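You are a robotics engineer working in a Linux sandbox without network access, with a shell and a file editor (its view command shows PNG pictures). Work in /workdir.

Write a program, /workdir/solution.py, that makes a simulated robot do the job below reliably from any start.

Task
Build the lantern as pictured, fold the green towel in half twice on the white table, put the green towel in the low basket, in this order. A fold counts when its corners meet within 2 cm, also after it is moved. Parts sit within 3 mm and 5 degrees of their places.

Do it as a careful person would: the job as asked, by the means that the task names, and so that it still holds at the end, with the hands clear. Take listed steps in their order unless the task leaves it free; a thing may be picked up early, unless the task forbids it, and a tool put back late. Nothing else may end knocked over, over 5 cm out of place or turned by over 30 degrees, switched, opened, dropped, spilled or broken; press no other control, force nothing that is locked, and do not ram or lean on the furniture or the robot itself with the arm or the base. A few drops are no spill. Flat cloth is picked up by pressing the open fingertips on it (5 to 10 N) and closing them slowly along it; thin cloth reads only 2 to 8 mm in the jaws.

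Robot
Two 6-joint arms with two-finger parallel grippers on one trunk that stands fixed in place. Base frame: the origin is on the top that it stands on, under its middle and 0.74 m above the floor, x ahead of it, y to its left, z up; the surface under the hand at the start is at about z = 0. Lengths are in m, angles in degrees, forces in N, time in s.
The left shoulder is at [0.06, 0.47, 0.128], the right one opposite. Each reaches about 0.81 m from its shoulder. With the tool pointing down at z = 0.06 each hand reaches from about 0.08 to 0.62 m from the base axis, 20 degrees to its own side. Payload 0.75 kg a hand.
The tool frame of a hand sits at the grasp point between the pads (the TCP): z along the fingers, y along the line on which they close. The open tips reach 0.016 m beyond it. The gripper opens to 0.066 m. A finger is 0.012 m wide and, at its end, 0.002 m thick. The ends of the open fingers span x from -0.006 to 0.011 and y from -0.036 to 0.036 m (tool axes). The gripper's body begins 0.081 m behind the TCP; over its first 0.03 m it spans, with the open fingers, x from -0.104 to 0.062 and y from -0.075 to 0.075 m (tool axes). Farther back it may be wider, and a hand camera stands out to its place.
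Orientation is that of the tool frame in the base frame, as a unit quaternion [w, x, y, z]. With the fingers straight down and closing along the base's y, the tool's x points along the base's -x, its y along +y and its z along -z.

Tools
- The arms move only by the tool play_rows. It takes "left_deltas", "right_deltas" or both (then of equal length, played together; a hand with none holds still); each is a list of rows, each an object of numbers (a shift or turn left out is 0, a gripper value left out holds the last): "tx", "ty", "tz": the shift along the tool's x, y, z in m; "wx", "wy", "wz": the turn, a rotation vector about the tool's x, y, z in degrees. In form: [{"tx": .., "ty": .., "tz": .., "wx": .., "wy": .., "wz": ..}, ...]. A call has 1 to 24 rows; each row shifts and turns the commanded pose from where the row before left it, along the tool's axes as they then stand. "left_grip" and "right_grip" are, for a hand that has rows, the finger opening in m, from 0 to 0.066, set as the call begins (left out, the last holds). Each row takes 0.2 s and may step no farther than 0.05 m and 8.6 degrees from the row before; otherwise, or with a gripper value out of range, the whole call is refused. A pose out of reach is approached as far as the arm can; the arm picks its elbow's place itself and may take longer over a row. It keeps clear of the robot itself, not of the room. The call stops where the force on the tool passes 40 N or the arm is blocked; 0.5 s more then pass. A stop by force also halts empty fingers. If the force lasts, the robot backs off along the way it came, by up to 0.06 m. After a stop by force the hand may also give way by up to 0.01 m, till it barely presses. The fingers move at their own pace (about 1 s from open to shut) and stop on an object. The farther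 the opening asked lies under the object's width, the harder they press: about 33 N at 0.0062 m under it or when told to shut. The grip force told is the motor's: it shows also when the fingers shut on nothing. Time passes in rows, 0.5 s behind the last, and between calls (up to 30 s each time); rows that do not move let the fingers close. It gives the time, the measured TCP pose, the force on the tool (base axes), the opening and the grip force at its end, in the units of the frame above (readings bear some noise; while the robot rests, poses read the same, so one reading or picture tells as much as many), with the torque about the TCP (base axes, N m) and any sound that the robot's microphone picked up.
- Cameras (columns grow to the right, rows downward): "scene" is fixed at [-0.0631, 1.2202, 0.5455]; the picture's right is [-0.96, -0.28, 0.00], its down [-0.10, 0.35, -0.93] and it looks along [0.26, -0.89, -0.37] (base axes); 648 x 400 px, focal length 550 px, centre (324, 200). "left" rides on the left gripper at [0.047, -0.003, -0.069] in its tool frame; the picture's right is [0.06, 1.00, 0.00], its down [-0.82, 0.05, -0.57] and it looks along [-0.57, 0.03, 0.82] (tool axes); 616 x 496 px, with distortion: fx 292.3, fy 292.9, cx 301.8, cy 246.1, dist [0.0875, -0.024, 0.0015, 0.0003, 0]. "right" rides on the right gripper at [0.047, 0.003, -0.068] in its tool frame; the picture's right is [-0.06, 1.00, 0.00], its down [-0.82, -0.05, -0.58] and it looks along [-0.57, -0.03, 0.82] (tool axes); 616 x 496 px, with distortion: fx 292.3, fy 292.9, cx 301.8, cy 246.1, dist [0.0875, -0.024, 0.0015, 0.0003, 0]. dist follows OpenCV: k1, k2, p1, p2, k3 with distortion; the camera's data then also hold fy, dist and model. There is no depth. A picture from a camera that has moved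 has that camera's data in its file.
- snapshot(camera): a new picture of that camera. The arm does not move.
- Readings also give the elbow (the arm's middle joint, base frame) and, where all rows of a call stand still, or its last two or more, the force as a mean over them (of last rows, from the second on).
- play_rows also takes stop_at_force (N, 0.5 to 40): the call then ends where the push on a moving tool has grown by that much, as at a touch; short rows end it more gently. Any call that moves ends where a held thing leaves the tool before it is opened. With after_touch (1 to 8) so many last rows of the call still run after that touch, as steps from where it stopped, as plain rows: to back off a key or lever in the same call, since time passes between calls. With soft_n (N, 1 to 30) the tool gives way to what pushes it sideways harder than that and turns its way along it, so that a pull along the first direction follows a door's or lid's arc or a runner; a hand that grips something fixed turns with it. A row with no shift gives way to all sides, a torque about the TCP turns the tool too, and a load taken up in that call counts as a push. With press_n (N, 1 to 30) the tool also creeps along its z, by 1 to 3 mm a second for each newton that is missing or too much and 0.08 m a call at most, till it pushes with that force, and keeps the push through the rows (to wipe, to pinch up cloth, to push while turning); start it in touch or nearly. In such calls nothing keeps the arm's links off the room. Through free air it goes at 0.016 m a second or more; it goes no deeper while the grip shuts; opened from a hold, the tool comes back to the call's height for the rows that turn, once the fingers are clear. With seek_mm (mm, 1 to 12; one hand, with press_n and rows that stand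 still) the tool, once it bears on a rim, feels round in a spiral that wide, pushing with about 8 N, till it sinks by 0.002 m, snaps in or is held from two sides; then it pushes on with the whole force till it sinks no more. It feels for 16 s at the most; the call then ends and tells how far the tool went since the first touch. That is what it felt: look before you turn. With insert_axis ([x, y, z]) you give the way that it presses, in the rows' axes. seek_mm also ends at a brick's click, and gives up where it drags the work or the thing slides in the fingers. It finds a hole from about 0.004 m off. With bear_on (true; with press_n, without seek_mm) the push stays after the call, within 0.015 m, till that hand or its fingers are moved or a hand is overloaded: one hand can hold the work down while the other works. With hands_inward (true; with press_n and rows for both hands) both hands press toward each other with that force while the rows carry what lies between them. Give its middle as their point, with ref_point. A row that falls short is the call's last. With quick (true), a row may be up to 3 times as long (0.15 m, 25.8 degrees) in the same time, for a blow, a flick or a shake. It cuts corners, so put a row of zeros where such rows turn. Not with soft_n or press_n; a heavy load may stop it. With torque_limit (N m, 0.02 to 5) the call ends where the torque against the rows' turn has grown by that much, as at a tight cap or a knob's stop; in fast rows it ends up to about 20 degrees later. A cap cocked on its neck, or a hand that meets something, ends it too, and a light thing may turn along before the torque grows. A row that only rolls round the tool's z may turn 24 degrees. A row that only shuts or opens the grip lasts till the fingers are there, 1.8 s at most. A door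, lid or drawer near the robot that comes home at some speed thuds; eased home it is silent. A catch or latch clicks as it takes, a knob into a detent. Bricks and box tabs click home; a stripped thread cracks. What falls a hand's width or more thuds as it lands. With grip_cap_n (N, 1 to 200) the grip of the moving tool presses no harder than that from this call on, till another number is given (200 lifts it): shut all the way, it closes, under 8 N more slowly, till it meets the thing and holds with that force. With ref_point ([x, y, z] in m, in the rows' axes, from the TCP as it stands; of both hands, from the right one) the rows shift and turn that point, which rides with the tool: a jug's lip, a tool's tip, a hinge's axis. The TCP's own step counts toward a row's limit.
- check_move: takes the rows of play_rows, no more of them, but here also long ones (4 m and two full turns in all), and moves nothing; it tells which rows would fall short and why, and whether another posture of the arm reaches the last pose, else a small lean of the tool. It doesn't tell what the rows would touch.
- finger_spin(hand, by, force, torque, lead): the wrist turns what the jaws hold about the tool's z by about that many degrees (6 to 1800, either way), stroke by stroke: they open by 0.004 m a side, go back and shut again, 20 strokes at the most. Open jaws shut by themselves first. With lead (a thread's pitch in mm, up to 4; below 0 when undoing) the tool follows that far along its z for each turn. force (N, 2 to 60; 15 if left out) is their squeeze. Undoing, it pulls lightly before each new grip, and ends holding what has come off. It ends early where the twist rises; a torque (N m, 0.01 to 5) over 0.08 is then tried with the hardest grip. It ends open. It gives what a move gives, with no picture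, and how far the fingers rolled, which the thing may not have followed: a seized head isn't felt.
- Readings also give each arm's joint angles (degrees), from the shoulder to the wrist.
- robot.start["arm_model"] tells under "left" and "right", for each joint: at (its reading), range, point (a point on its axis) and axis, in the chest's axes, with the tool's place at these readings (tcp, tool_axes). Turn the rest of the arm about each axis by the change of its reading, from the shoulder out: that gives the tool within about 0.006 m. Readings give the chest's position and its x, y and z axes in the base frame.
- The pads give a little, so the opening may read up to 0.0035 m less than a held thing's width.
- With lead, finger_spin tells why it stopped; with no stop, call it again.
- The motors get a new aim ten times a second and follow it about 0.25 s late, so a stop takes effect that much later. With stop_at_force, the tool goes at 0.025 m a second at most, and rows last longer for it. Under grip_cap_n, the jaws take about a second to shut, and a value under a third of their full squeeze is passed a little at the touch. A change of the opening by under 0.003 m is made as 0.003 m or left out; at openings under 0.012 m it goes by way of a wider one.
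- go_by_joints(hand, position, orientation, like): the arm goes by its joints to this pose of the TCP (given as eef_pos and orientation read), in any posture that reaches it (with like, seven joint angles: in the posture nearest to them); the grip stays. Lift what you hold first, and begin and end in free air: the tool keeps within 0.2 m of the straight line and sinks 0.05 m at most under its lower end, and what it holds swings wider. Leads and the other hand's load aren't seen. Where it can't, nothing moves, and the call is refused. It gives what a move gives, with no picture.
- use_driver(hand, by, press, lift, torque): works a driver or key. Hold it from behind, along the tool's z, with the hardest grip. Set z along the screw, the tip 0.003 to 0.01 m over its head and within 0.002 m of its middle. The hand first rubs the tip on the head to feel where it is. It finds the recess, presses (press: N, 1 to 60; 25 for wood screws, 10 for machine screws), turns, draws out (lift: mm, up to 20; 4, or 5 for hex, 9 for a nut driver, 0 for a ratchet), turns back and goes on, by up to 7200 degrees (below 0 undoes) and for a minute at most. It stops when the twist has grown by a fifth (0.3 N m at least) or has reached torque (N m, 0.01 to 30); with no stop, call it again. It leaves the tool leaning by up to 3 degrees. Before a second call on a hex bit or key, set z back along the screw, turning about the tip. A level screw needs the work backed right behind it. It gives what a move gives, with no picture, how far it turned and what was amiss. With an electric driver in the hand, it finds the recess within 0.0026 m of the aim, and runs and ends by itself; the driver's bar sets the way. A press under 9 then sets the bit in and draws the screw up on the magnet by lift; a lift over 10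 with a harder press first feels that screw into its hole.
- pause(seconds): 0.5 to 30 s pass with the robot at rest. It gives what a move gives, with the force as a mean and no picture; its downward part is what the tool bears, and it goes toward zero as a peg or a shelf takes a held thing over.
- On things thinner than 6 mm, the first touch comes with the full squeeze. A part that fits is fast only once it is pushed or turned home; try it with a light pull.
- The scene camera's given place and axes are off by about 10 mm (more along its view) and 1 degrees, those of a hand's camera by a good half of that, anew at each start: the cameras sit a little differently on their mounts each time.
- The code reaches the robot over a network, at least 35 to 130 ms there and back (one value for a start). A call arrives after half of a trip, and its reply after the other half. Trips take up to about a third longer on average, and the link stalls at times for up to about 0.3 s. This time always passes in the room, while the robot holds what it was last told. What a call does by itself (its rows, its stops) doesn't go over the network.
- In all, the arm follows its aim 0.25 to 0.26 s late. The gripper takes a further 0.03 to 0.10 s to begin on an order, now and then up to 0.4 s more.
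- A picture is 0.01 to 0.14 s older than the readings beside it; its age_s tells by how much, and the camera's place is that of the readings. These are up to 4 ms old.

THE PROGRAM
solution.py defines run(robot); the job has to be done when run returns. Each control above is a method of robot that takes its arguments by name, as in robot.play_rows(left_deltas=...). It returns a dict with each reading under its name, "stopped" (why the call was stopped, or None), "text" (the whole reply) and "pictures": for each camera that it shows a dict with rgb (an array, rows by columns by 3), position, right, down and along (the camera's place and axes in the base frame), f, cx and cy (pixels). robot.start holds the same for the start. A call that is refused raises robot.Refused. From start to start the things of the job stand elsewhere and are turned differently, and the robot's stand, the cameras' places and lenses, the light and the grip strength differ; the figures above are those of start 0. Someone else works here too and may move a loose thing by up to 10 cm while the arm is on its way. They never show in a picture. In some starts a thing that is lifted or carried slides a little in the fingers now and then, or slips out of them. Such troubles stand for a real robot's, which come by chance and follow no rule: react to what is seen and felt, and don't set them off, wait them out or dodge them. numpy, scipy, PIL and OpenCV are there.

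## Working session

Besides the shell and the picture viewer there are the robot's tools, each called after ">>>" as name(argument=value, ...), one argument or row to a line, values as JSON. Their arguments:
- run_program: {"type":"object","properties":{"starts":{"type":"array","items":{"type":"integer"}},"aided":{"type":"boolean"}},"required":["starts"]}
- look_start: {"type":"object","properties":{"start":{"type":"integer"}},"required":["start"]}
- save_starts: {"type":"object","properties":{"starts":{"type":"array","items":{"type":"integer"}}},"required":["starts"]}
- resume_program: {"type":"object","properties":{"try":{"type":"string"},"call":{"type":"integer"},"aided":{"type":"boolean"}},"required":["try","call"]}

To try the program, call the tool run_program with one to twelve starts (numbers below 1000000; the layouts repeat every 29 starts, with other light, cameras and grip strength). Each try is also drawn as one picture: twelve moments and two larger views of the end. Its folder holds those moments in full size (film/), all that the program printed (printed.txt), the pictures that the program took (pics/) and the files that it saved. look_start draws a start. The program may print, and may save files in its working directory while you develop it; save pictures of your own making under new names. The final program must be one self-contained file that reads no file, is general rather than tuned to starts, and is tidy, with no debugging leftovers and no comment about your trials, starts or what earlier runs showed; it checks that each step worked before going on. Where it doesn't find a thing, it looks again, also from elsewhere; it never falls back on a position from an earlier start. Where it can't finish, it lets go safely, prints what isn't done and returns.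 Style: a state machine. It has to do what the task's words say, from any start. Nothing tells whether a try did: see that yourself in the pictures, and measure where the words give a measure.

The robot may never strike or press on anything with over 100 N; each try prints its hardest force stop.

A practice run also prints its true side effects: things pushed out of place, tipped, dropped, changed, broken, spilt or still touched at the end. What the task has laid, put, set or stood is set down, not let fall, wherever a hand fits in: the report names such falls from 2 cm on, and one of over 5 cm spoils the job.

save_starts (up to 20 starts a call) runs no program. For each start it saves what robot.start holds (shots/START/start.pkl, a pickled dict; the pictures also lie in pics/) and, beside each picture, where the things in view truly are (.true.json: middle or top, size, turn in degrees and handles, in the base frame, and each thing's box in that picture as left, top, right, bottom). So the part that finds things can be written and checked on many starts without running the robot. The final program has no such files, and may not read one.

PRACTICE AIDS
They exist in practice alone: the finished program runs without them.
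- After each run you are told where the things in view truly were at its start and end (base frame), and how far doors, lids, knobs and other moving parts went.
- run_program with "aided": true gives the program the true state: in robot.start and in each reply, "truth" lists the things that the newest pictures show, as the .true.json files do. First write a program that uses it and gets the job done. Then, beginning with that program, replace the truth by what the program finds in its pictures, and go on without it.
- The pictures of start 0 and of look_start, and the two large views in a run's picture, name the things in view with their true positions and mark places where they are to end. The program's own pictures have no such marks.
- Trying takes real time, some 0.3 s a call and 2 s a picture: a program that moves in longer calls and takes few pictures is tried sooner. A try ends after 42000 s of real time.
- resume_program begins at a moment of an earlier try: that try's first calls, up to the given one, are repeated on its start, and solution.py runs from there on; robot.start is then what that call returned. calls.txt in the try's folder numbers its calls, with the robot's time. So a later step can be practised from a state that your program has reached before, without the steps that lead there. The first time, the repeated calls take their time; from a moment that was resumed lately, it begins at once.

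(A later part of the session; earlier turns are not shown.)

```bash
cd /workdir && for s in 295 298; do echo "#### $s"; sed -n '/== fold_once/,$p' runs/155_start$s/notes.txt | grep -v -E '^(#|corner|room)' | sed -e 's/| out.*//' -e 's/  */ /g' | head -$([ $s = 295 ] && echo 42 || echo 95) | cut -c1-150; done
```

```text
#### 295
== fold_once call 268 real 407
pinch right nod 0 off 0.2 touch 7.5 a 40.0 side -17.5 [-0.1 0.2 2.1]
pinch left nod 0 off -0.7 touch 2.5 a 39.7 side 17.2 [ 1.6 -0.4 12.2]
shut 3.2 6.2
TRUTH 196,-113,3 457,-103,38 452,334,4 189,348,7 | rel -256,-447 5,-437 -263,14 
carried [-1. 1.6 -0.6] [-0.7 -2.5 -2.4] 3.1 5.7
goal right [-13. 0.]
goal left [-3. -6.]
carried [ 2.7 -2.4 2.1] [ 2.2 0.9 -0.3] 2.9 3.8
TRUTH 185,-111,3 184,-123,7 183,331,12 188,344,3 | rel 2,-442 1,-454 5,13 
== look_at_towel call 293 real 483
spread 1 708.1 [254.5 124. ] 1.9 [ 182. -124.2] [ 326.2 -112. ] [328.1 382.2] [181.8 350. ]
== check_fold call 299 real 490
misfit right [0. 0.] [ -1.8 -10.2]
misfit left [ -2. -11.] [ 0.9 -12.2]
== fold_twice call 304 real 496
pinch left nod 0 off 1.0 touch 2.4 a 43.4 side 50.4 [-0.3 -0.1 -2.5]
shut 6.2
TRUTH 185,-110,3 184,-122,7 200,306,46 199,318,29 | rel -15,-416 -16,-428 -1,12 
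carried [ 0.1 3.1 -1.8] 4.6
goal left [ 1. -5.]
carried [ 1.6 0.3 -0.8] 4.3
TRUTH 185,-110,3 184,-122,8 190,-119,16 172,-94,14 | rel -5,9 -6,-3 -18,25 
== look_at_towel call 326 real 562
spread 2 361.8 [250.1 -4.6] -3.4 [ 158. -124.4] [ 324.1 -112.1] [334.3 97.9] [184.1 120.3]
== check_fold call 331 real 567
misfit left [-16. 29.] [-13. 35.8]
== even_end call 335 real 573
ledge 33.0
tips [ 207.5 -114.8 5. ] [-0.1 -1.4 10. ] room 194.0
TRUTH 185,-116,3 185,-129,8 190,-126,16 171,-107,16 | rel -5,10 -5,-3 -19,19 
== even_end call 355 real 610
ledge 18.0
tips [ 194.2 -121.8 6.5] [-0.3 -0.6 4.8] room 187.3
TRUTH 187,-120,3 187,-134,8 193,-131,15 171,-118,14 | rel -6,11 -6,-3 -22,13 
== even_end call 369 real 640
ledge 13.0
TRUTH 187,-120,3 187,-134,8 193,-131,15 171,-118,14 | rel -6,11 -6,-3 -22,13 
== even_side call 373 real 642
ledge 0.0
TRUTH 187,-120,3 187,-134,8 193,-131,15 171,-118,14 | rel -6,11 -6,-3 -22,13 
== pick_up_towel call 377 real 646
#### 298
== fold_once call 305 real 455
pinch right nod 0 off -0.1 touch 1.7 a 39.0 side -19.2 [ 4.2 3.3 11.8]
pinch left nod 0 off 0.4 touch 0.4 a 39.8 side 17.7 [ 0. 0. 12.3]
shut 7.0 6.2
TRUTH 205,-173,3 468,-152,33 452,289,4 189,288,5 | rel -247,-462 16,-441 -263,-1 
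carried [-0.3 1.4 -3.4] [-1.5 -2.6 -1.1] 3.1 4.3
goal right [-8. -1.]
goal left [-3. -3.]
carried [ 1.5 -0.2 1.1] [1.6 0.4 0.2] 2.7 4.3
TRUTH 197,-172,3 195,-182,7 186,272,11 191,282,3 | rel 11,-444 9,-454 5,10 
== look_at_towel call 337 real 541
spread 1 690.0 [265. 59.] 1.9 [ 198. -180.3] [ 340.2 -166. ] [332. 296.2] [189.7 286. ]
== check_fold call 351 real 555
misfit right [0. 1.] [-1.9 -6.8]
misfit left [-5. -8.] [ -2.1 -10.8]
== fold_twice call 356 real 561
pinch left nod 0 off -1.3 touch 3.5 a 43.3 side 50.5 [ 0.9 -0.9 0.6]
shut 7.8
TRUTH 197,-169,3 195,-179,7 192,273,13 212,266,4 | rel 5,-442 3,-452 20,-7 
carried [-0.5 1.6 -0.7] 7.4
goal left [-0. -3.]
carried [ 1.8 -0.2 1.8] 7.4
TRUTH 196,-169,3 195,-179,7 201,-196,6 203,-180,22 | rel -5,27 -6,17 2,16 
== look_at_towel call 377 real 619
spread 2 355.5 [269.1 -72. ] 2.8 [ 202.1 -196.3] [ 348.3 -185.9] [334. 48.2] [191.8 46.1]
== check_fold call 384 real 626
misfit left [ 4. 17.] [9. 3.]
== slide_towel call 388 real 632
slid right 0 [269.1 -72. 0. ] [ 5.9 31.3 0. ] -2.8 [ 3.4 -1.3 13.2] [-3.7 -8. 5.1]
TRUTH 202,-136,3 200,-146,7 207,-163,6 208,-147,22 | rel -5,27 -7,17 1,16 
== look_at_towel call 405 real 669
spread 2 364.3 [280.1 -40. ] -1.2 [ 208. -164.2] [ 352.2 -160. ] [352.2 72. ] [207.9 92.2]
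== even_end call 409 real 672
ledge 21.0
tips [ 229. -157.8 2. ] [-0.2 -2. 9.2] room 249.1
TRUTH 200,-164,3 199,-175,8 207,-190,4 205,-176,23 | rel -7,26 -8,15 -2,14 
== even_end call 426 real 706
ledge 18.0
tips [ 228. -184. 2.] [ 0.2 -1.4 7.7] room 222.9
TRUTH 199,-184,3 199,-195,8 207,-210,4 204,-198,22 | rel -8,26 -8,15 -3,12 
== even_end call 446 real 740
ledge 15.0
tips [ 228.1 -202. 3.5] [ 0.3 -0.5 7.5] room 205.0
STOPPED 461 stopped in row 3 (right hand): the held thing left the tool; the commanded pose is now the measured one
TRUTH 198,-199,3 198,-209,8 207,-225,4 204,-214,22 | rel -9,26 -9,16 -3,11 
== even_end call 463 real 770
ledge 13.0
TRUTH 198,-199,3 198,-209,8 207,-225,4 204,-214,22 | rel -9,26 -9,16 -3,11 
== even_side call 467 real 773
ledge 2.0
TRUTH 198,-199,3 198,-209,8 207,-225,4 204,-214,22 | rel -9,26 -9,16 -3,11 
== pick_up_towel call 471 real 777
pinch right depth 36.0 edge [17.9 12.7 5.6 1.7 3. ] nod 0 touch 2.2
STOPPED 483 stopped in row 9 (right hand): the force on the tool passed its limit at 40 N (the readings are from after the stop); the commanded pose i
TROUBLE stopped in row 9 (right hand): the force on the tool passed its limit at 40 N (the readings are from after the stop)
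TRUTH 198,-195,3 198,-206,8 204,-216,31 202,-201,46 | rel -6,21 -6,10 -2,15 
== let_go call 484 real 801
TRUTH 196,-196,3 196,-206,8 202,-224,4 201,-212,22 | rel -6,28 -6,18 -1,12 
== find_basket call 487 real 808
basket [ 461. -450. 0.] 3.0 [69.2 80.2 83.6 94.7]
basket [ 461. -447. 0.] 3.0 [68.1 73.1 80.6 90.5]
== look_at_towel call 493 real 818
spread 2 359.2 [264.5 -96. ] 4.1 [ 204.1 -224.3] [ 344.3 -209.9] [327.9 26.3] [181.7 23.9]
== slide_towel call 499 real 823
slid right 0 [264.5 -96. 0. ] [10.5 57.5 0. ] -4.1 [ 2.2 -0.5 14.4] [-3.1 -8.7 2.9]
TRUTH 204,-136,3 203,-146,8 209,-164,4 208,-151,22 | rel -5,28 -6,18 -1,13 
== look_at_towel call 512 real 856
spread 2 362.4 [280.5 -39. ] -0.4 [ 210. -164.2] [ 352.2 -158.1] [352.2 76.1] [207.9 90.1]
== even_end call 516 real 858
ledge 17.0
tips [ 231. -158. 2.] [-0.3 0. 8.2] room 248.5
TRUTH 206,-144,3 205,-155,8 211,-173,4 210,-166,18 | rel -5,29 -6,18 -1,7 
== even_end call 537 real 893
ledge 10.0
TRUTH 206,-144,3 205,-155,8 211,-173,4 210,-166,18 | rel -5,29 -6,18 -1,7 
== even_side call 541 real 896
ledge -2.0
TRUTH 206,-144,3 205,-155,8 211,-173,4 210,-166,18 | rel -5,29 -6,18 -1,7 
== pick_up_towel call 545 real 899
pinch right depth 36.0 edge [11.2 9.9 3.3 0.4 1. ] nod 0 touch 2.0
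shut 12.1
TRUTH 208,-145,3 212,-155,9 215,-163,20 211,-155,45 | rel -7,18 -3,8 -4,8 
carried [ 0.4 -2. -1.2] 7.4
left behind 100.0 100.0
carried [3.2 3.3 5.1] 7.4
TROUBLE the lowest layer has stayed on the table
TRUTH 176,-163,3 212,-146,19 213,-149,24 214,-150,54 | rel -37,-14 -1,3 1,-1 
== let_go call 564 real 947
TRUTH 173,-170,3 202,-180,7 208,-195,45 202,-185,39 | rel -35,25 -6,15 -6,10 
== find_basket call 567 real 954
basket [ 461. -450. 0.] 3.0 [66.1 79.2 86.8 90.7]
basket [ 461. -447. 0.] 3.0 [69.7 73.9 81.3 92.9]
== look_at_towel call 573 real 965
spread 2 374.5 [262.7 -77.9] -0.6 [ 168.6 -206.3] [ 350.4 -191.8] [336. 38.2] [196. 48.3]
== slide_towel call 577 real 968
```

```bash
cd /workdir && ls && cat src/70_towel.py
```

```text
bak_src_13
bak_src_14
bak_src_15
bak_src_16
bak_src_17
bak_src_18
dev
final.sh
final_154.py
mk.sh
out
pics
runs
shots
solution.py
src
start0


# ---------------------------------------------------------------- handling the towel

LOOKOUTS = [(0.35, 0.1, 0.0), (0.35, -0.2, 0.0), (0.35, -0.45, 0.0), (0.35, 0.35, 0.0)]
# How far the towel may lie from its place, by the number of folds: ahead or back, to the left, to the right, turned.
LEEWAY = [(0.015, 0.015, 0.015, 8), (0.045, 0.025, 0.018, 12), (0.07, 0.05, 0.021, 25)]
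INSET = 0.018                              # how far from its tip the fingers take a corner
CORNER_OPENING = 0.058
# How far the hands aim beyond their goals and beside them. The inner layers of the second fold come out longer
# than the outer ones; the first fold is laid aside by half of that, so that both pairs of corners share it.
FIRST_AIM, SECOND_AIM = {"left": (0.022, 0.011), "right": (0.032, 0.016)}, {"left": (0.016, 0.0)}
# The way of the lower fingertip in under the folded towel: the share of the depth, and how far beside the hold.
SLICE, SLICE_LEAN = [(-0.33, 0.105), (0.22, 0.055), (0.61, 0.022), (0.83, -0.008), (1.0, 0.006)], 42
# The way of the fingertips as they lay it in the basket: along it, share of the way across, height, lean, rows.
# The hand leans as the towel lands just as it did when it took it, so that the upper half keeps its length.
LAY = [(0.06, 0.25, 0.315, 30, 6), (0.135, 0.25, 0.222, 42, 7), (0.1, 0.3, 0.183, 42, 4), (0.028, 0.5, 0.107, 42, 6),
       (-0.03, 0.6, 0.055, 30, 5), (-0.065, 0.6, 0.038, 30, 4)]
OPEN_END, OPEN_SIDE = -1, 1                # the edges that meet at the corners of the folded towel
LEDGE = {OPEN_END: 0.0135, OPEN_SIDE: 0.010}               # how far its uppermost layer may end short of the others there
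TUG_ASIDE = {OPEN_END: -0.022, OPEN_SIDE: 0.028}
TUG_LEAN, TUG_STROKE = 15, 0.014
EMPTY = 0.001                              # fingers that shut farther than this hold no cloth
HOLDING = {1: 0.002, 2: 0.004, 4: 0.0085}  # and farther than this, not all of so many layers


def within_reach(arm, tips, R):
    """The hand with its fingertips at a point, leaning away from the shoulder as far as that takes."""
    for lean in range(0, 61):
        pose = tips_at(tips, turned(direction(arm.bearing(tips) - 90) * lean) @ R)
        joints = arm.joints_for(pose)
        if joints is not None and joints[2] > 36:
            return pose
    raise Trouble(f"the {arm.side} hand cannot reach {tips.round(3)}")


def at_ease(arm, *poses):
    """Whether the arm reaches these poses with some way left in every joint."""
    joints = [arm.joints_for(pose, margin=4) for pose in poses]
    return all(q is not None and q[2] > 36 for q in joints)


def track(arm, stops):
    """Rows that take the fingertips through these (point, axes, number of rows)."""
    last, path = Pose(arm.target.outward(TIPS), arm.target.R), []
    for point, R, count in stops:
        goal = Pose(point, within_reach(arm, point, R).R)
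        between = [last.toward(goal, (i + 1) / count) for i in range(count)]
        path += [arm.needs(within_reach(arm, pose.p, pose.R)) for pose in between]
        last = goal
    return path


def rise_angle(layers, opening):
    """The lean at which one fingertip stands on the table and the other on so many layers."""
    return np.degrees(np.arcsin(min(0.5, (0.0035, 0.0055)[layers - 1] / max(opening, MM))))


def edge_at(rim, across):
    """How far inward the towel begins at a place beside a corner."""
    inward = rim[(np.abs(rim[:, 1] - across) < 0.008) & (np.abs(rim[:, 0]) < 0.02), 0]
    return inward.mean() - 0.001 if len(inward) else 0.0


class Pinch:
    """A hand's hold on an edge of the towel: the outer finger comes from beside it, the inner one from above."""

    def __init__(self, arm, inward, facing, aside=0.0, depth=0.04, opening=0.055):
        self.arm, self.inward, self.opening = arm, inward, opening
        self.along, self.across = direction(inward), direction(inward + 90)
        self.facing = facing               # where the camera looks, from the inward heading
        self.aside = aside                 # how far the hold is from the corner, along `across`
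        self.depth = depth                 # and how far from the edge
        self.nod = 0.0

    def axes(self, lean, nod=0.0):
        """The hand with its fingertips leaning inward, and by `nod` the way that the camera looks."""
        return turned(-self.across * lean) @ hand_axes(self.inward + self.facing, nod)

    def pose(self, tips, lean):
        return tips_at(tips, self.axes(lean, self.nod))

    def gape(self, opening, lean):
        """From between the fingertips to the tip of the inner finger."""
        jaws = self.axes(lean, self.nod)[:, 1]
        return jaws * np.sign(jaws @ self.along) * opening / 2


class Hands:
    """What the two hands can do with cloth: look at it, slide it, take it, carry it and let it go."""

    def __init__(self, rig, lantern):
        self.rig, self.left, self.right = rig, rig.left, rig.right
        self.lantern, self.basket = lantern, None
        self.paths, self.summit = {}, 0    # the carry under way, and the row from which it goes on rather than back

    def other(self, arm):
        return self.right if arm is self.left else self.left

    def nearer_arm(self, point):
        return self.left if point[1] > 0 else self.right

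    def room(self, arm, pose, opening=OPEN):
        """How far the hand in this pose stays from the other hand, the lantern, the trunk, the basket and the table's back."""
        points, others = pose.outward(hand_hull(opening)), self.other(arm).target.outward(hand_hull(0.0))
        posts = np.array([(*self.lantern[:2], FOOT.radius, SEAT[CROWN] + CROWN.height), (0, 0, 0.05, 0.5)])
        return min(np.linalg.norm(points[:, None] - others, axis=2).min() - 0.025, clearance(points, posts),
                   self.basket.clearance(points) - 0.004, (0.545 + 0.3 * points[:, 2] - points[:, 0]).min())

    def reach(self, arm, pose):
        """Goes to a pose over the lantern and the basket, or just over the towel if it is near."""
        arm.travel(pose, 0.07 if length((arm.target.p - pose.p)[:2]) < 0.08 else 0.15, OPEN)

    def park(self, arm):
        bearing = -35 if arm is self.left else 35
        pose = Pose(at_height(arm.shoulder + direction(bearing) * 0.2, 0.22), hand_axes(bearing))
        if length(arm.target.p - pose.p) > 0.02:
            arm.travel(pose, 0.15, OPEN)

    def camera_over(self, arm, spot, yaw, height, lean=0):
        """The hand with its camera at this height and the spot in the part of the picture that the fingers leave free."""
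        for lean in range(lean, 50, 2):
            R = hand_axes(yaw, lean)
            eye = at_height(spot, height) - direction(yaw) * height * np.tan(np.radians(lean + 14))
            pose = Pose(eye - R @ arm.mount.p, R)
            if arm.reaches(pose) and arm.needs(pose)[2] > 34:
                return pose
        raise Trouble(f"the {arm.side} hand cannot look at {spot.round(3)}")

    def look_at(self, spot):
        arm = self.nearer_arm(spot)
        self.park(self.other(arm))
        arm.travel(self.camera_over(arm, spot, arm.bearing(spot), 0.32), 0.15, OPEN)
        return arm.look()

    def inspect(self, arm, corner):
        """Looks closely at a corner of the towel; gives that of the uppermost layer and that of the outline."""
        ways = []
        for aside in (0, -20, 20, -40, 40, -60, 60):
            for lean in (14, 6):
                try:
                    pose = self.camera_over(arm, corner.tip, corner.inward + aside, 0.165, lean)
                except Trouble:
                    continue
                ways += [pose] if self.room(arm, pose) > 0.015 else []
        self.reach(arm, ways[0] if ways else self.camera_over(arm, corner.tip, arm.bearing(corner.tip), 0.2))
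        view = arm.look()
        lowest = Corner(at_height(corner.tip, level(1)), corner.inward)
        return find_corner(view, corner, 0.035), find_corner(view, lowest, 0.035, uppermost=False)

    def settle(self, arm, point, R, opening=None):
        """Brings the fingertips to rest at a point in free air, from above."""
        for attempt in range(5):
            arm.play(arm.ease_down(tips_at(point, R), 0.005), opening)
            if length(arm.tips - point) < 0.0012:
                break

    def touch(self, arm, point, R, opening=None):
        """Lowers the fingertips till they bear on something near this point; gives their height."""
        self.settle(arm, point + UP * 0.013, R, opening)
        for height in point[2] + np.arange(0.003, -0.016, -0.0015):
            arm.move(tips_at(at_height(point, height), R), step=0.003, free=False)
            if arm.tips[2] > height + 0.002:
                return arm.tips[2]
        raise Trouble("the fingers find nothing to rest on")

    def slide(self, grip, goal, turn, layers):
        """Slides and turns the towel by pressing the open fingertips on it."""
        def poses(yaw, lean, z):
            return [tips_at(at_height(grip + (goal - grip) * share, z), hand_axes(yaw + turn * share, lean))
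                    for share in np.linspace(0, 1, 7)]

        ways = [(lean + abs(wrapped(yaw + turn / 2 - arm.bearing(grip))) / 10, arm, yaw, lean)
                for arm in (self.left, self.right) for yaw in heading(goal - grip) + np.array([0, 180]) for lean in range(0, 46, 3)
                if at_ease(arm, *poses(yaw, lean, 0.0), *poses(yaw, lean, 0.06))]
        if not ways:
            raise Trouble("the towel is out of reach")
        _, arm, yaw, lean = min(ways, key=lambda way: way[0])
        self.park(self.other(arm))
        self.reach(arm, poses(yaw, lean, 0.06)[0])
        height = self.touch(arm, at_height(grip, layers * LAYER), hand_axes(yaw, lean)) - 0.0035
        arm.move(*poses(yaw, lean, height), step=0.008, free=False)
        note("slid", arm.side, lean, grip / MM, (goal - grip) / MM, turn, (arm.tips - goal) / MM, arm.force)
        arm.move(arm.target.shifted(UP * 0.05), step=0.01)

    def way_to(self, arm, corner):
        """The hand's axes for a corner: the fingers close across it, and lean only along it."""
        ways = []
        for half_turn in (0, 180):
            for skew in range(-15, 16, 5):
                for lean in range(-21, 46, 3):
                    poses = [tips_at(corner.inset(INSET) + UP * z, hand_axes(corner.inward + half_turn + skew, lean)) for z in (0, 0.05)]
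                    if at_ease(arm, *poses):
                        room = min(0.02, *(self.room(arm, pose, CORNER_OPENING) for pose in poses))
                        awkward = abs(lean) * (2 if lean < 0 else 1) + 1.5 * abs(skew) + half_turn / 10 + abs(arm.needs(poses[0])[5]) / 10
                        ways += [(awkward - 2 * room / MM, poses[0].R)] if room > 0 else []
        if not ways:
            raise Trouble("a corner of the towel is out of reach")
        return min(ways, key=lambda way: way[0])[1]

    def take(self, arm, corner, below=0):
        """Takes a corner from above: one that lies within the towel, or one with so many layers right under it."""
        for attempt in range(2):
            R = self.way_to(arm, corner)
            self.reach(arm, tips_at(corner.inset(INSET) + UP * 0.05, R))
            guess, corner = corner, find_corner(arm.look(), corner, 0.04)
            if corner is None:
                raise Trouble("a corner of the towel is not where it was")
            if length(corner.tip - guess.tip) < 0.025 and abs(wrapped(corner.inward - guess.inward)) < 15:
                break
        place, beside = corner.inset(INSET), at_height(corner.inset(-0.025), 0)
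        under = self.touch(arm, beside if below else at_height(place, LAYER), R, CORNER_OPENING) + below * LAYER
        self.settle(arm, at_height(place, under + 0.02), R)
        lowest = min(under + 0.0015, level(below + 2))                 # the fingers shut just clear of the cloth below
        for height in np.arange(under + 0.0045, lowest, -0.0014):
            path = arm.line(tips_at(at_height(place, height + 0.0005), R), step=0.002)
            arm.play([None] * 3 * (arm.opening < 0.02) + path, CORNER_OPENING, free=False)
            if arm.tips[2] > height + 0.0005:
                arm.move(arm.target.shifted(UP * (height - arm.tips[2])), step=0.0015, free=False)
            if arm.tips[2] < lowest:
                self.settle(arm, at_height(place, height), R)
            at = arm.tips - at_height(place, under)
            arm.hold_still(5, grip=0)
            note("take", arm.side, "touch", under / MM, "shut", at / MM, "lean", 180 - Pose(R=R).tilt(), "w", arm.opening / MM)
            if arm.opening > EMPTY:
                return corner
        raise Trouble("the fingers have missed the towel")

    def sight_edge(self, pinch, corner, layers, stations):
        """Looks closely at the edge beside a corner, with a nod that suits these (inward, across, lean) of the fingertips.
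        Gives a frame at the corner, with x inward, and the towel's rim in it."""
        arm, height = pinch.arm, level((layers + 1) // 2)
        frame = Pose(at_height(corner.tip, 0), about_z(pinch.inward))

        def poses(nod):
            lookout = frame.outward(np.array([0.01, np.clip(pinch.aside, -0.02, 0.02), 0])) - pinch.axes(0, max(nod, 0))[:, 2] * 0.08
            places = [(lookout, 4 * layers)] + [(frame.outward(np.array([x, y, 0])), tilt) for x, y, tilt in stations]
            return [tips_at(place, pinch.axes(tilt, nod)) for place, tilt in places]

        for attempt in range(2):
            nods = [nod for nod in range(-30, 31, 3) if at_ease(arm, *poses(nod))]
            if not nods:
                raise Trouble("an edge of the towel is out of reach")
            pinch.nod = min(nods, key=abs)
            self.reach(arm, poses(pinch.nod)[0])
            view = arm.look()
            guess, corner = corner, find_corner(view, Corner(at_height(corner.tip, height), corner.inward), 0.035, uppermost=False)
            if corner is None:
                raise Trouble("a corner of the towel is not where it was")
            frame = Pose(at_height(corner.tip, 0), frame.R)
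            if length((corner.tip - guess.tip)[:2]) < 0.025:
                break
        return frame, frame.inward(np.pad(Spread([view], height).rim, ((0, 0), (0, 1))))

    def straddle(self, pinch, corner, layers):
        """Sets the open fingers astride the edge beside a corner and presses them down."""
        arm, lean = pinch.arm, rise_angle(layers, pinch.opening)
        scooping = [(pinch.depth, pinch.aside, rise_angle(layers, 0))] if layers > 1 else []
        frame, rim = self.sight_edge(pinch, corner, layers, [(0.01, pinch.aside, lean)] + scooping)
        edge, R = frame.outward(np.array([edge_at(rim, pinch.aside), pinch.aside, 0])), pinch.axes(lean, pinch.nod)
        middle = edge + pinch.along * (pinch.depth - pinch.opening / 2)
< truncated lines 280-343 >
...  self.rig.play({arm: track(arm, [(arm.target.outward(TIPS) + away, arm.target.R, 5)]) for arm in arms}, {})

    def let_go(self):
        """Ends a carry that was cut short, at its nearer end, and opens the hands there."""
        paths, self.paths = self.paths, {}
        if any(EMPTY < arm.opening < 0.03 for arm in paths):
            row = int(np.mean([np.abs(np.array(path) - arm.joints).sum(1).argmin() for arm, path in paths.items()]))
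            self.rig.play({arm: path[row:] if row > self.summit else path[row:0:-1] for arm, path in paths.items()}, {}, free=False)
        for arm in (self.left, self.right):
            if EMPTY < arm.opening < 0.03 and arm.tips[2] > 0.1:
                arm.play(track(arm, [(at_height(arm.tips, 0.09), arm.target.R, 12)]), free=False)
            if arm.opening < 0.03 or arm.tips[2] < 0.03:
                self.release(arm, opening=max(0.04, arm.opening), away=-arm.target.R[:, 2] * 0.06)


class Towel:
    """The towel's part of the job. The first fold goes from far to near, the second from left to right."""

    def __init__(self, rig, lantern):
        self.hands, self.left, self.right = Hands(rig, lantern), rig.left, rig.right
        self.rig = rig
        self.spread = None                 # the towel as last seen
        self.size = None                   # of the open towel
        self.folds = 0
        self.goals = {}                    # the corners on which each hand has laid its own
        self.tops = {}                     # and its own, as they were seen to lie there
        self.overhang = 0.0                # how far other layers stand out beyond the lowest
        self.open_corner = None            # where all four corners lie, when it is folded twice
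        self.ledges = {}                   # how far the uppermost layer was last seen to end short at each edge
        self.pinch = None                  # the hold by which the folded towel is carried

    def find_basket(self):
        hands, views = self.hands, []
        for spot in sorted(np.array(LOOKOUTS), key=lambda spot: spot[1]):
            views.append(hands.look_at(spot))
            basket = find_basket(views, spot, 3)
            if basket:
                views += [hands.look_at(basket.middle + direction(basket.turn) * end) for end in (-0.12, 0.06)]
                basket = find_basket(views, basket.middle, 4, basket.turn + np.arange(-9, 9.1, 1))
            if basket:
                hands.basket = basket
                return
        raise Trouble("the basket is not in sight")

    def look_over(self):
        """Looks till the towel's whole outline has been seen, and tells from its size how often it is folded."""
        views, spots = [], ([self.spread.middle] if self.spread else []) + list(np.array(LOOKOUTS))
        while spots and len(views) < 10:
            views.append(self.hands.look_at(spots.pop(0)))
            spread = Spread(views, level(min(self.folds + 1, 2)))
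            if spread.area > 0.01 and len(spread.unseen) < 8:
                self.spread = spread.measure()
                self.size = self.size or spread.depth * spread.width
                self.folds = int(np.clip(round(np.log2(self.size / (spread.depth * spread.width))), 0, 2))
                self.open_corner, self.ledges = Corner(spread.corners[0].tip, spread.turn + 45), {}
                note("spread", self.folds, spread.area * 1e4, spread.middle[:2] / MM, spread.turn, *[c.tip[:2] / MM for c in spread.corners])
                return spread
            if spread.area > 0.01:
                crowd = (np.linalg.norm(spread.unseen[:, None] - spread.unseen, axis=2) < 0.1).sum(1)
                spots.insert(0, at_height(spread.unseen[crowd.argmax()], 0))
        raise Trouble("the towel is not wholly in sight")

    def flaps(self):
        """The corners that lie turned over on the open towel, each with the place where it belongs."""
        flaps = [(self.spread.flap(corner), corner.tip) for corner in self.spread.corners]
        return [(flap, place) for flap, place in flaps if flap]

    def turn_back(self, corners, below=0):
        """Each hand takes a corner and lays it out flat at its place."""
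        stops = {}
        for arm, (corner, place) in corners.items():
            start = self.hands.take(arm, corner, below).tip
            way, half, R = unit(at_height(place - start, 0)), length(place - start) / 2, arm.target.R
            stops[arm] = [(at_height(start + way * (half - 0.015), max(half - 0.025, 0.035)), R, 6 + 3 * below),
                          (at_height(place - way * min(0.065, 0.8 * half), 0.035), turned(np.cross(UP, way) * 15) @ R, 7 + 3 * below)]
        self.hands.carry(stops, 1)
        self.hands.release(*stops)

    def open_flap(self):
        corner, place = self.flaps()[-1]
        arm = self.hands.nearer_arm(0.7 * corner.tip + 0.3 * place)
        self.hands.park(self.hands.other(arm))
        self.turn_back({arm: (corner, place)})

    def open_fold(self):
        spread = self.spread
        back = direction(spread.turn) * 2 * spread.depth if self.folds == 1 else direction(spread.turn + 90) * 2 * spread.width
        self.turn_back({arm: (top, top.tip + back + unit(back) * 0.04) for arm, top in self.tops.items()}, self.folds)

    def place(self):
        """Where the towel's middle should lie for the next step: in reach, and clear of the basket and the lantern."""
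        basket, half = self.hands.basket, self.spread.width / 2
        rim = basket.frame.outward(np.array([[-1, 1, 0], [1, 1, 0]]) * [basket.LENGTH / 2, basket.WIDTH / 2, 0])[:, 1].max()
        right_end = max(min(-0.16, self.hands.lantern[1] - 0.11 - 2 * half), rim + 0.155)
        return np.array([(0.325, 0.275, 0.275)[self.folds], right_end + half, 0.0])

    def out_of_place(self):
        off = (self.place() - self.spread.middle)[:2]
        along, leftward, rightward, turn = LEEWAY[self.folds]
        return abs(off[0]) > along or not -leftward < off[1] < rightward or abs(self.spread.turn) > turn

    def slide(self):
        place, middle, turn = self.place(), self.spread.middle, -self.spread.turn
        way = place - middle
        if length(way) < 0.03 and abs(turn) > 5:                   # it is turned by drawing one end aside
            way = direction(self.spread.turn + 90) * np.sign(way[1])
        grip = middle if self.folds == 2 else self.spread.leading_spot(way, 0.038)
        self.hands.slide(grip, place + about_z(turn) @ (grip - middle), turn, 2 ** self.folds)
        self.spread.middle = place

    def fold(self, pinches, goals, span, aim, lean):
        """Lifts the pinched edge upright, sights the goals of its corners again and lays it down on them."""
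        hands, layers = self.hands, 2 ** self.folds
        arms, rows = [pinch.arm for pinch in pinches], int(span / 0.035)
        note("shut", *[arm.opening / MM for arm in arms]); tr(self, '')
        if any(arm.opening < HOLDING[layers] for arm in arms):
            raise Trouble("the fingers have missed the towel")
        self.goals = dict(zip(arms, goals))

        def stop(pinch, height, lean, rows, back=0.0, nod=0.0):
            """The fingertips with so much of the cloth hanging from them, the rest lying where it belongs."""
            height = min(height, span / 2 - pinch.depth)
            place = (at_height(self.goals[pinch.arm].tip, height + 0.002 + 0.006 * layers) + pinch.across * (pinch.aside + aim[pinch.arm.side][1])
                     + pinch.along * (aim[pinch.arm.side][0] - pinch.depth - height - back))
            return place, pinch.axes(lean, nod), rows

        hands.carry({pinch.arm: [(at_height(pinch.arm.tips, 0.025) + pinch.along * 0.015, pinch.arm.target.R, 3),
                                 stop(pinch, span, 12, rows, 0.01, -12 * self.folds)] for pinch in pinches}, 2, free=True)
        for pinch in pinches:
            expected = self.goals[pinch.arm]
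            self.goals[pinch.arm] = find_corner(pinch.arm.look(), expected, 0.04, uppermost=False) or expected
            note("goal", pinch.arm.side, (self.goals[pinch.arm].tip - expected.tip)[:2] / MM)
        hands.carry({pinch.arm: [stop(pinch, span, 10, 2), stop(pinch, 0.05, -0.6 * lean, rows),
                                 stop(pinch, 0.015 + 0.005 * layers, -lean, 5)] for pinch in pinches}, 0)
        hands.release(*arms, opening=0.03, away=pinches[0].along * 0.04 + UP * 0.035)

    def fold_once(self):
        near_right, far_right, far_left, near_left = self.spread.corners
        inward, arms = self.spread.turn + 180, (self.right, self.left)
        pinches = [Pinch(self.right, inward, -90, -0.018, opening=0.045), Pinch(self.left, inward, 90, 0.018, opening=0.045)]
        for pinch, corner in zip(pinches, (far_right, far_left)):
            self.hands.straddle(pinch, corner, 1)
        self.rig.play({arm: [None] * 5 for arm in arms}, dict.fromkeys(arms, 0), free=False)
        for pinch in pinches:              # any other hold than on a plain pleat leaves less of the edge beyond the jaws
            pinch.depth -= np.interp(pinch.arm.opening, (0.003, 0.004, 0.008), (0.005, 0.0, 0.004))
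        goals = [Corner(goal.tip - direction(inward) * 0.015, goal.inward) for goal in (near_right, near_left)]
        self.fold(pinches, goals, self.spread.depth, FIRST_AIM, 35)

    def fold_twice(self):
        near_right, _, _, near_left = self.spread.corners
        pinch = Pinch(self.left, self.spread.turn - 90, 90, 0.05, 0.043, 0.049)
        self.hands.park(self.right)
        self.hands.straddle(pinch, near_left, 2)
        self.hands.scoop(pinch)
        self.fold([pinch], [near_right], self.spread.width, SECOND_AIM, 10)

    def misfit(self):
        """How far the uppermost corners lie from those below; one that doesn't show is taken to lie where it was sighted."""
        near_right, _, _, near_left = self.spread.corners
        corners = {self.right: near_right, self.left: near_left} if self.folds == 1 else {self.left: near_right}
        self.hands.park(self.right)
        gaps, self.tops = [], {}
        for arm, corner in corners.items():
            top, outline = self.hands.inspect(arm, Corner(at_height(corner.tip, level(2 * self.folds)), corner.inward))
            if top is None or outline is None:
                raise Trouble("a corner of the fold is not to be seen")
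            self.tops[arm] = top
            gaps += [length((top.tip - lower.tip)[:2]) for lower in (outline, self.goals.get(arm, outline))]
            self.overhang = (self.goals.get(arm, outline).tip - outline.tip) @ direction(self.spread.turn + 90)
            note("misfit", arm.side, (top.tip - outline.tip)[:2] / MM, (top.tip - self.goals.get(arm, outline).tip)[:2] / MM)
        self.goals = {}
        return max(gaps)

    def even_up(self, edge, floor):
        """Draws the uppermost layer farther out if it ends short of the others, as long as that helps; tells whether it did."""
        pinch = Pinch(self.right, self.open_corner.inward - 45 * edge, 90 * edge, TUG_ASIDE[edge], opening=0.032)
        self.hands.park(self.left)
        frame, rim = self.hands.sight_edge(pinch, self.open_corner, 4, [(0.02, pinch.aside, TUG_LEAN)])
        self.open_corner.tip = frame.p
        before, self.ledges[edge] = self.ledges.get(edge, np.inf), ledge_width(self.right.look(), frame, edge, floor + level(4))
        note("ledge", self.ledges[edge] / MM)
        if not LEDGE[edge] < self.ledges[edge] < before - 0.0015:
            return False
        self.hands.tug(pinch, frame.outward(np.array([edge_at(rim, pinch.aside) + 0.005, pinch.aside, floor + 0.011])))
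        return True

    def pick_up(self):
        """Takes all four layers by their open end, beside the corners, and lifts them till they hang free."""
        hands, arm, corner = self.hands, self.right, self.open_corner
        self.pinch = pinch = Pinch(arm, self.spread.turn + 90, -90, -0.032, np.clip(0.02 + self.overhang, 0.036, 0.048))
        hands.slice_under(pinch, corner)
        note("shut", arm.opening / MM); tr(self, '')
        if arm.opening < HOLDING[4]:
            raise Trouble("the fingers have not caught all layers")
        start = arm.tips

        def lift(*stops, free=True):
            hands.carry({arm: [(at_height(start, z) + pinch.along * inward, pinch.axes(lean, pinch.nod), rows)
                               for inward, z, lean, rows in stops]}, len(stops), free)

        lift((0.025, 0.075, 30, 5), (0.055, 0.13, 12, 5))
        strip = corner.tip + pinch.along * 0.043 - pinch.across * 0.05
        green, _, valid = cloth_from_above(arm.look(), Chart(strip - (0.03, 0.012, 0), strip + (0.03, 0.012, 0), 0.002), level(1))
        note("left behind", (green * valid).sum() / valid.sum() * 100, valid.mean() * 100)
        if (green * valid).sum() > 0.5 * valid.sum():
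            lift((0.025, 0.075, 30, 5), (0.0, start[2] + 0.003, SLICE_LEAN, 5), free=False)
            self.overhang = max(self.overhang, 0.016) + 0.008
            raise Trouble("the lowest layer has stayed on the table")
        lift((0.075, 0.22, 12, 4), (0.075, 0.33, 12, 4))

    def lay_in(self):
        """Sights the basket again, lets the towel's lower end down at its far end and draws the rest toward the near end."""
        hands, arm = self.hands, self.right
        centred = self.spread.depth / 2 + self.pinch.aside

        def over_basket(x, y, z, lean, rows):
            point, axes = hands.basket.frame.outward(np.array([x, y, z])), Pinch(arm, hands.basket.turn, -90).axes
            lean = next((less for less in range(lean, 0, -3) if at_ease(arm, tips_at(point, axes(less)))), 12)
            return point, axes(lean), rows

        views = []
        for x, y, rows in ((0.0, 0.13, 16), (0.08, 0.06, 4), (-0.08, 0.06, 5)):
            hands.carry({arm: [over_basket(x, y, 0.33, 12, rows)]}, 0, free=True)
            views.append(arm.look())
            seen = find_basket(views, hands.basket.middle, 4, hands.basket.turn + np.arange(-30, 31, 1.5))
            if seen:
                hands.basket = seen if length(seen.middle - hands.basket.middle) > 0.015 else hands.basket
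                break
        stops = [over_basket(x, centred * share, z, lean, rows) for x, share, z, lean, rows in LAY]
        note("lean", *[180 - Pose(R=R).tilt() for _, R, _ in stops])
        hands.carry({arm: stops}, 0); tr(self, '')
        hands.release(arm, away=-arm.target.R[:, 2] * 0.07)

    def lies_in_basket(self):
        basket = self.hands.basket
        spread = Spread([self.hands.look_at(basket.middle + direction(basket.turn) * end) for end in (-0.1, 0.04)], 0.025)
        note("inside", spread.area * 1e4, basket.overstep(np.pad(spread.rim, ((0, 0), (0, 1)))) / MM)
        if spread.area < 0.02 or basket.overstep(np.pad(spread.rim, ((0, 0), (0, 1)))) > 0.008:
            return False
        self.open_corner, self.ledges = Corner(spread.measure().corners[3].tip, spread.turn - 45), {}
        return True
```

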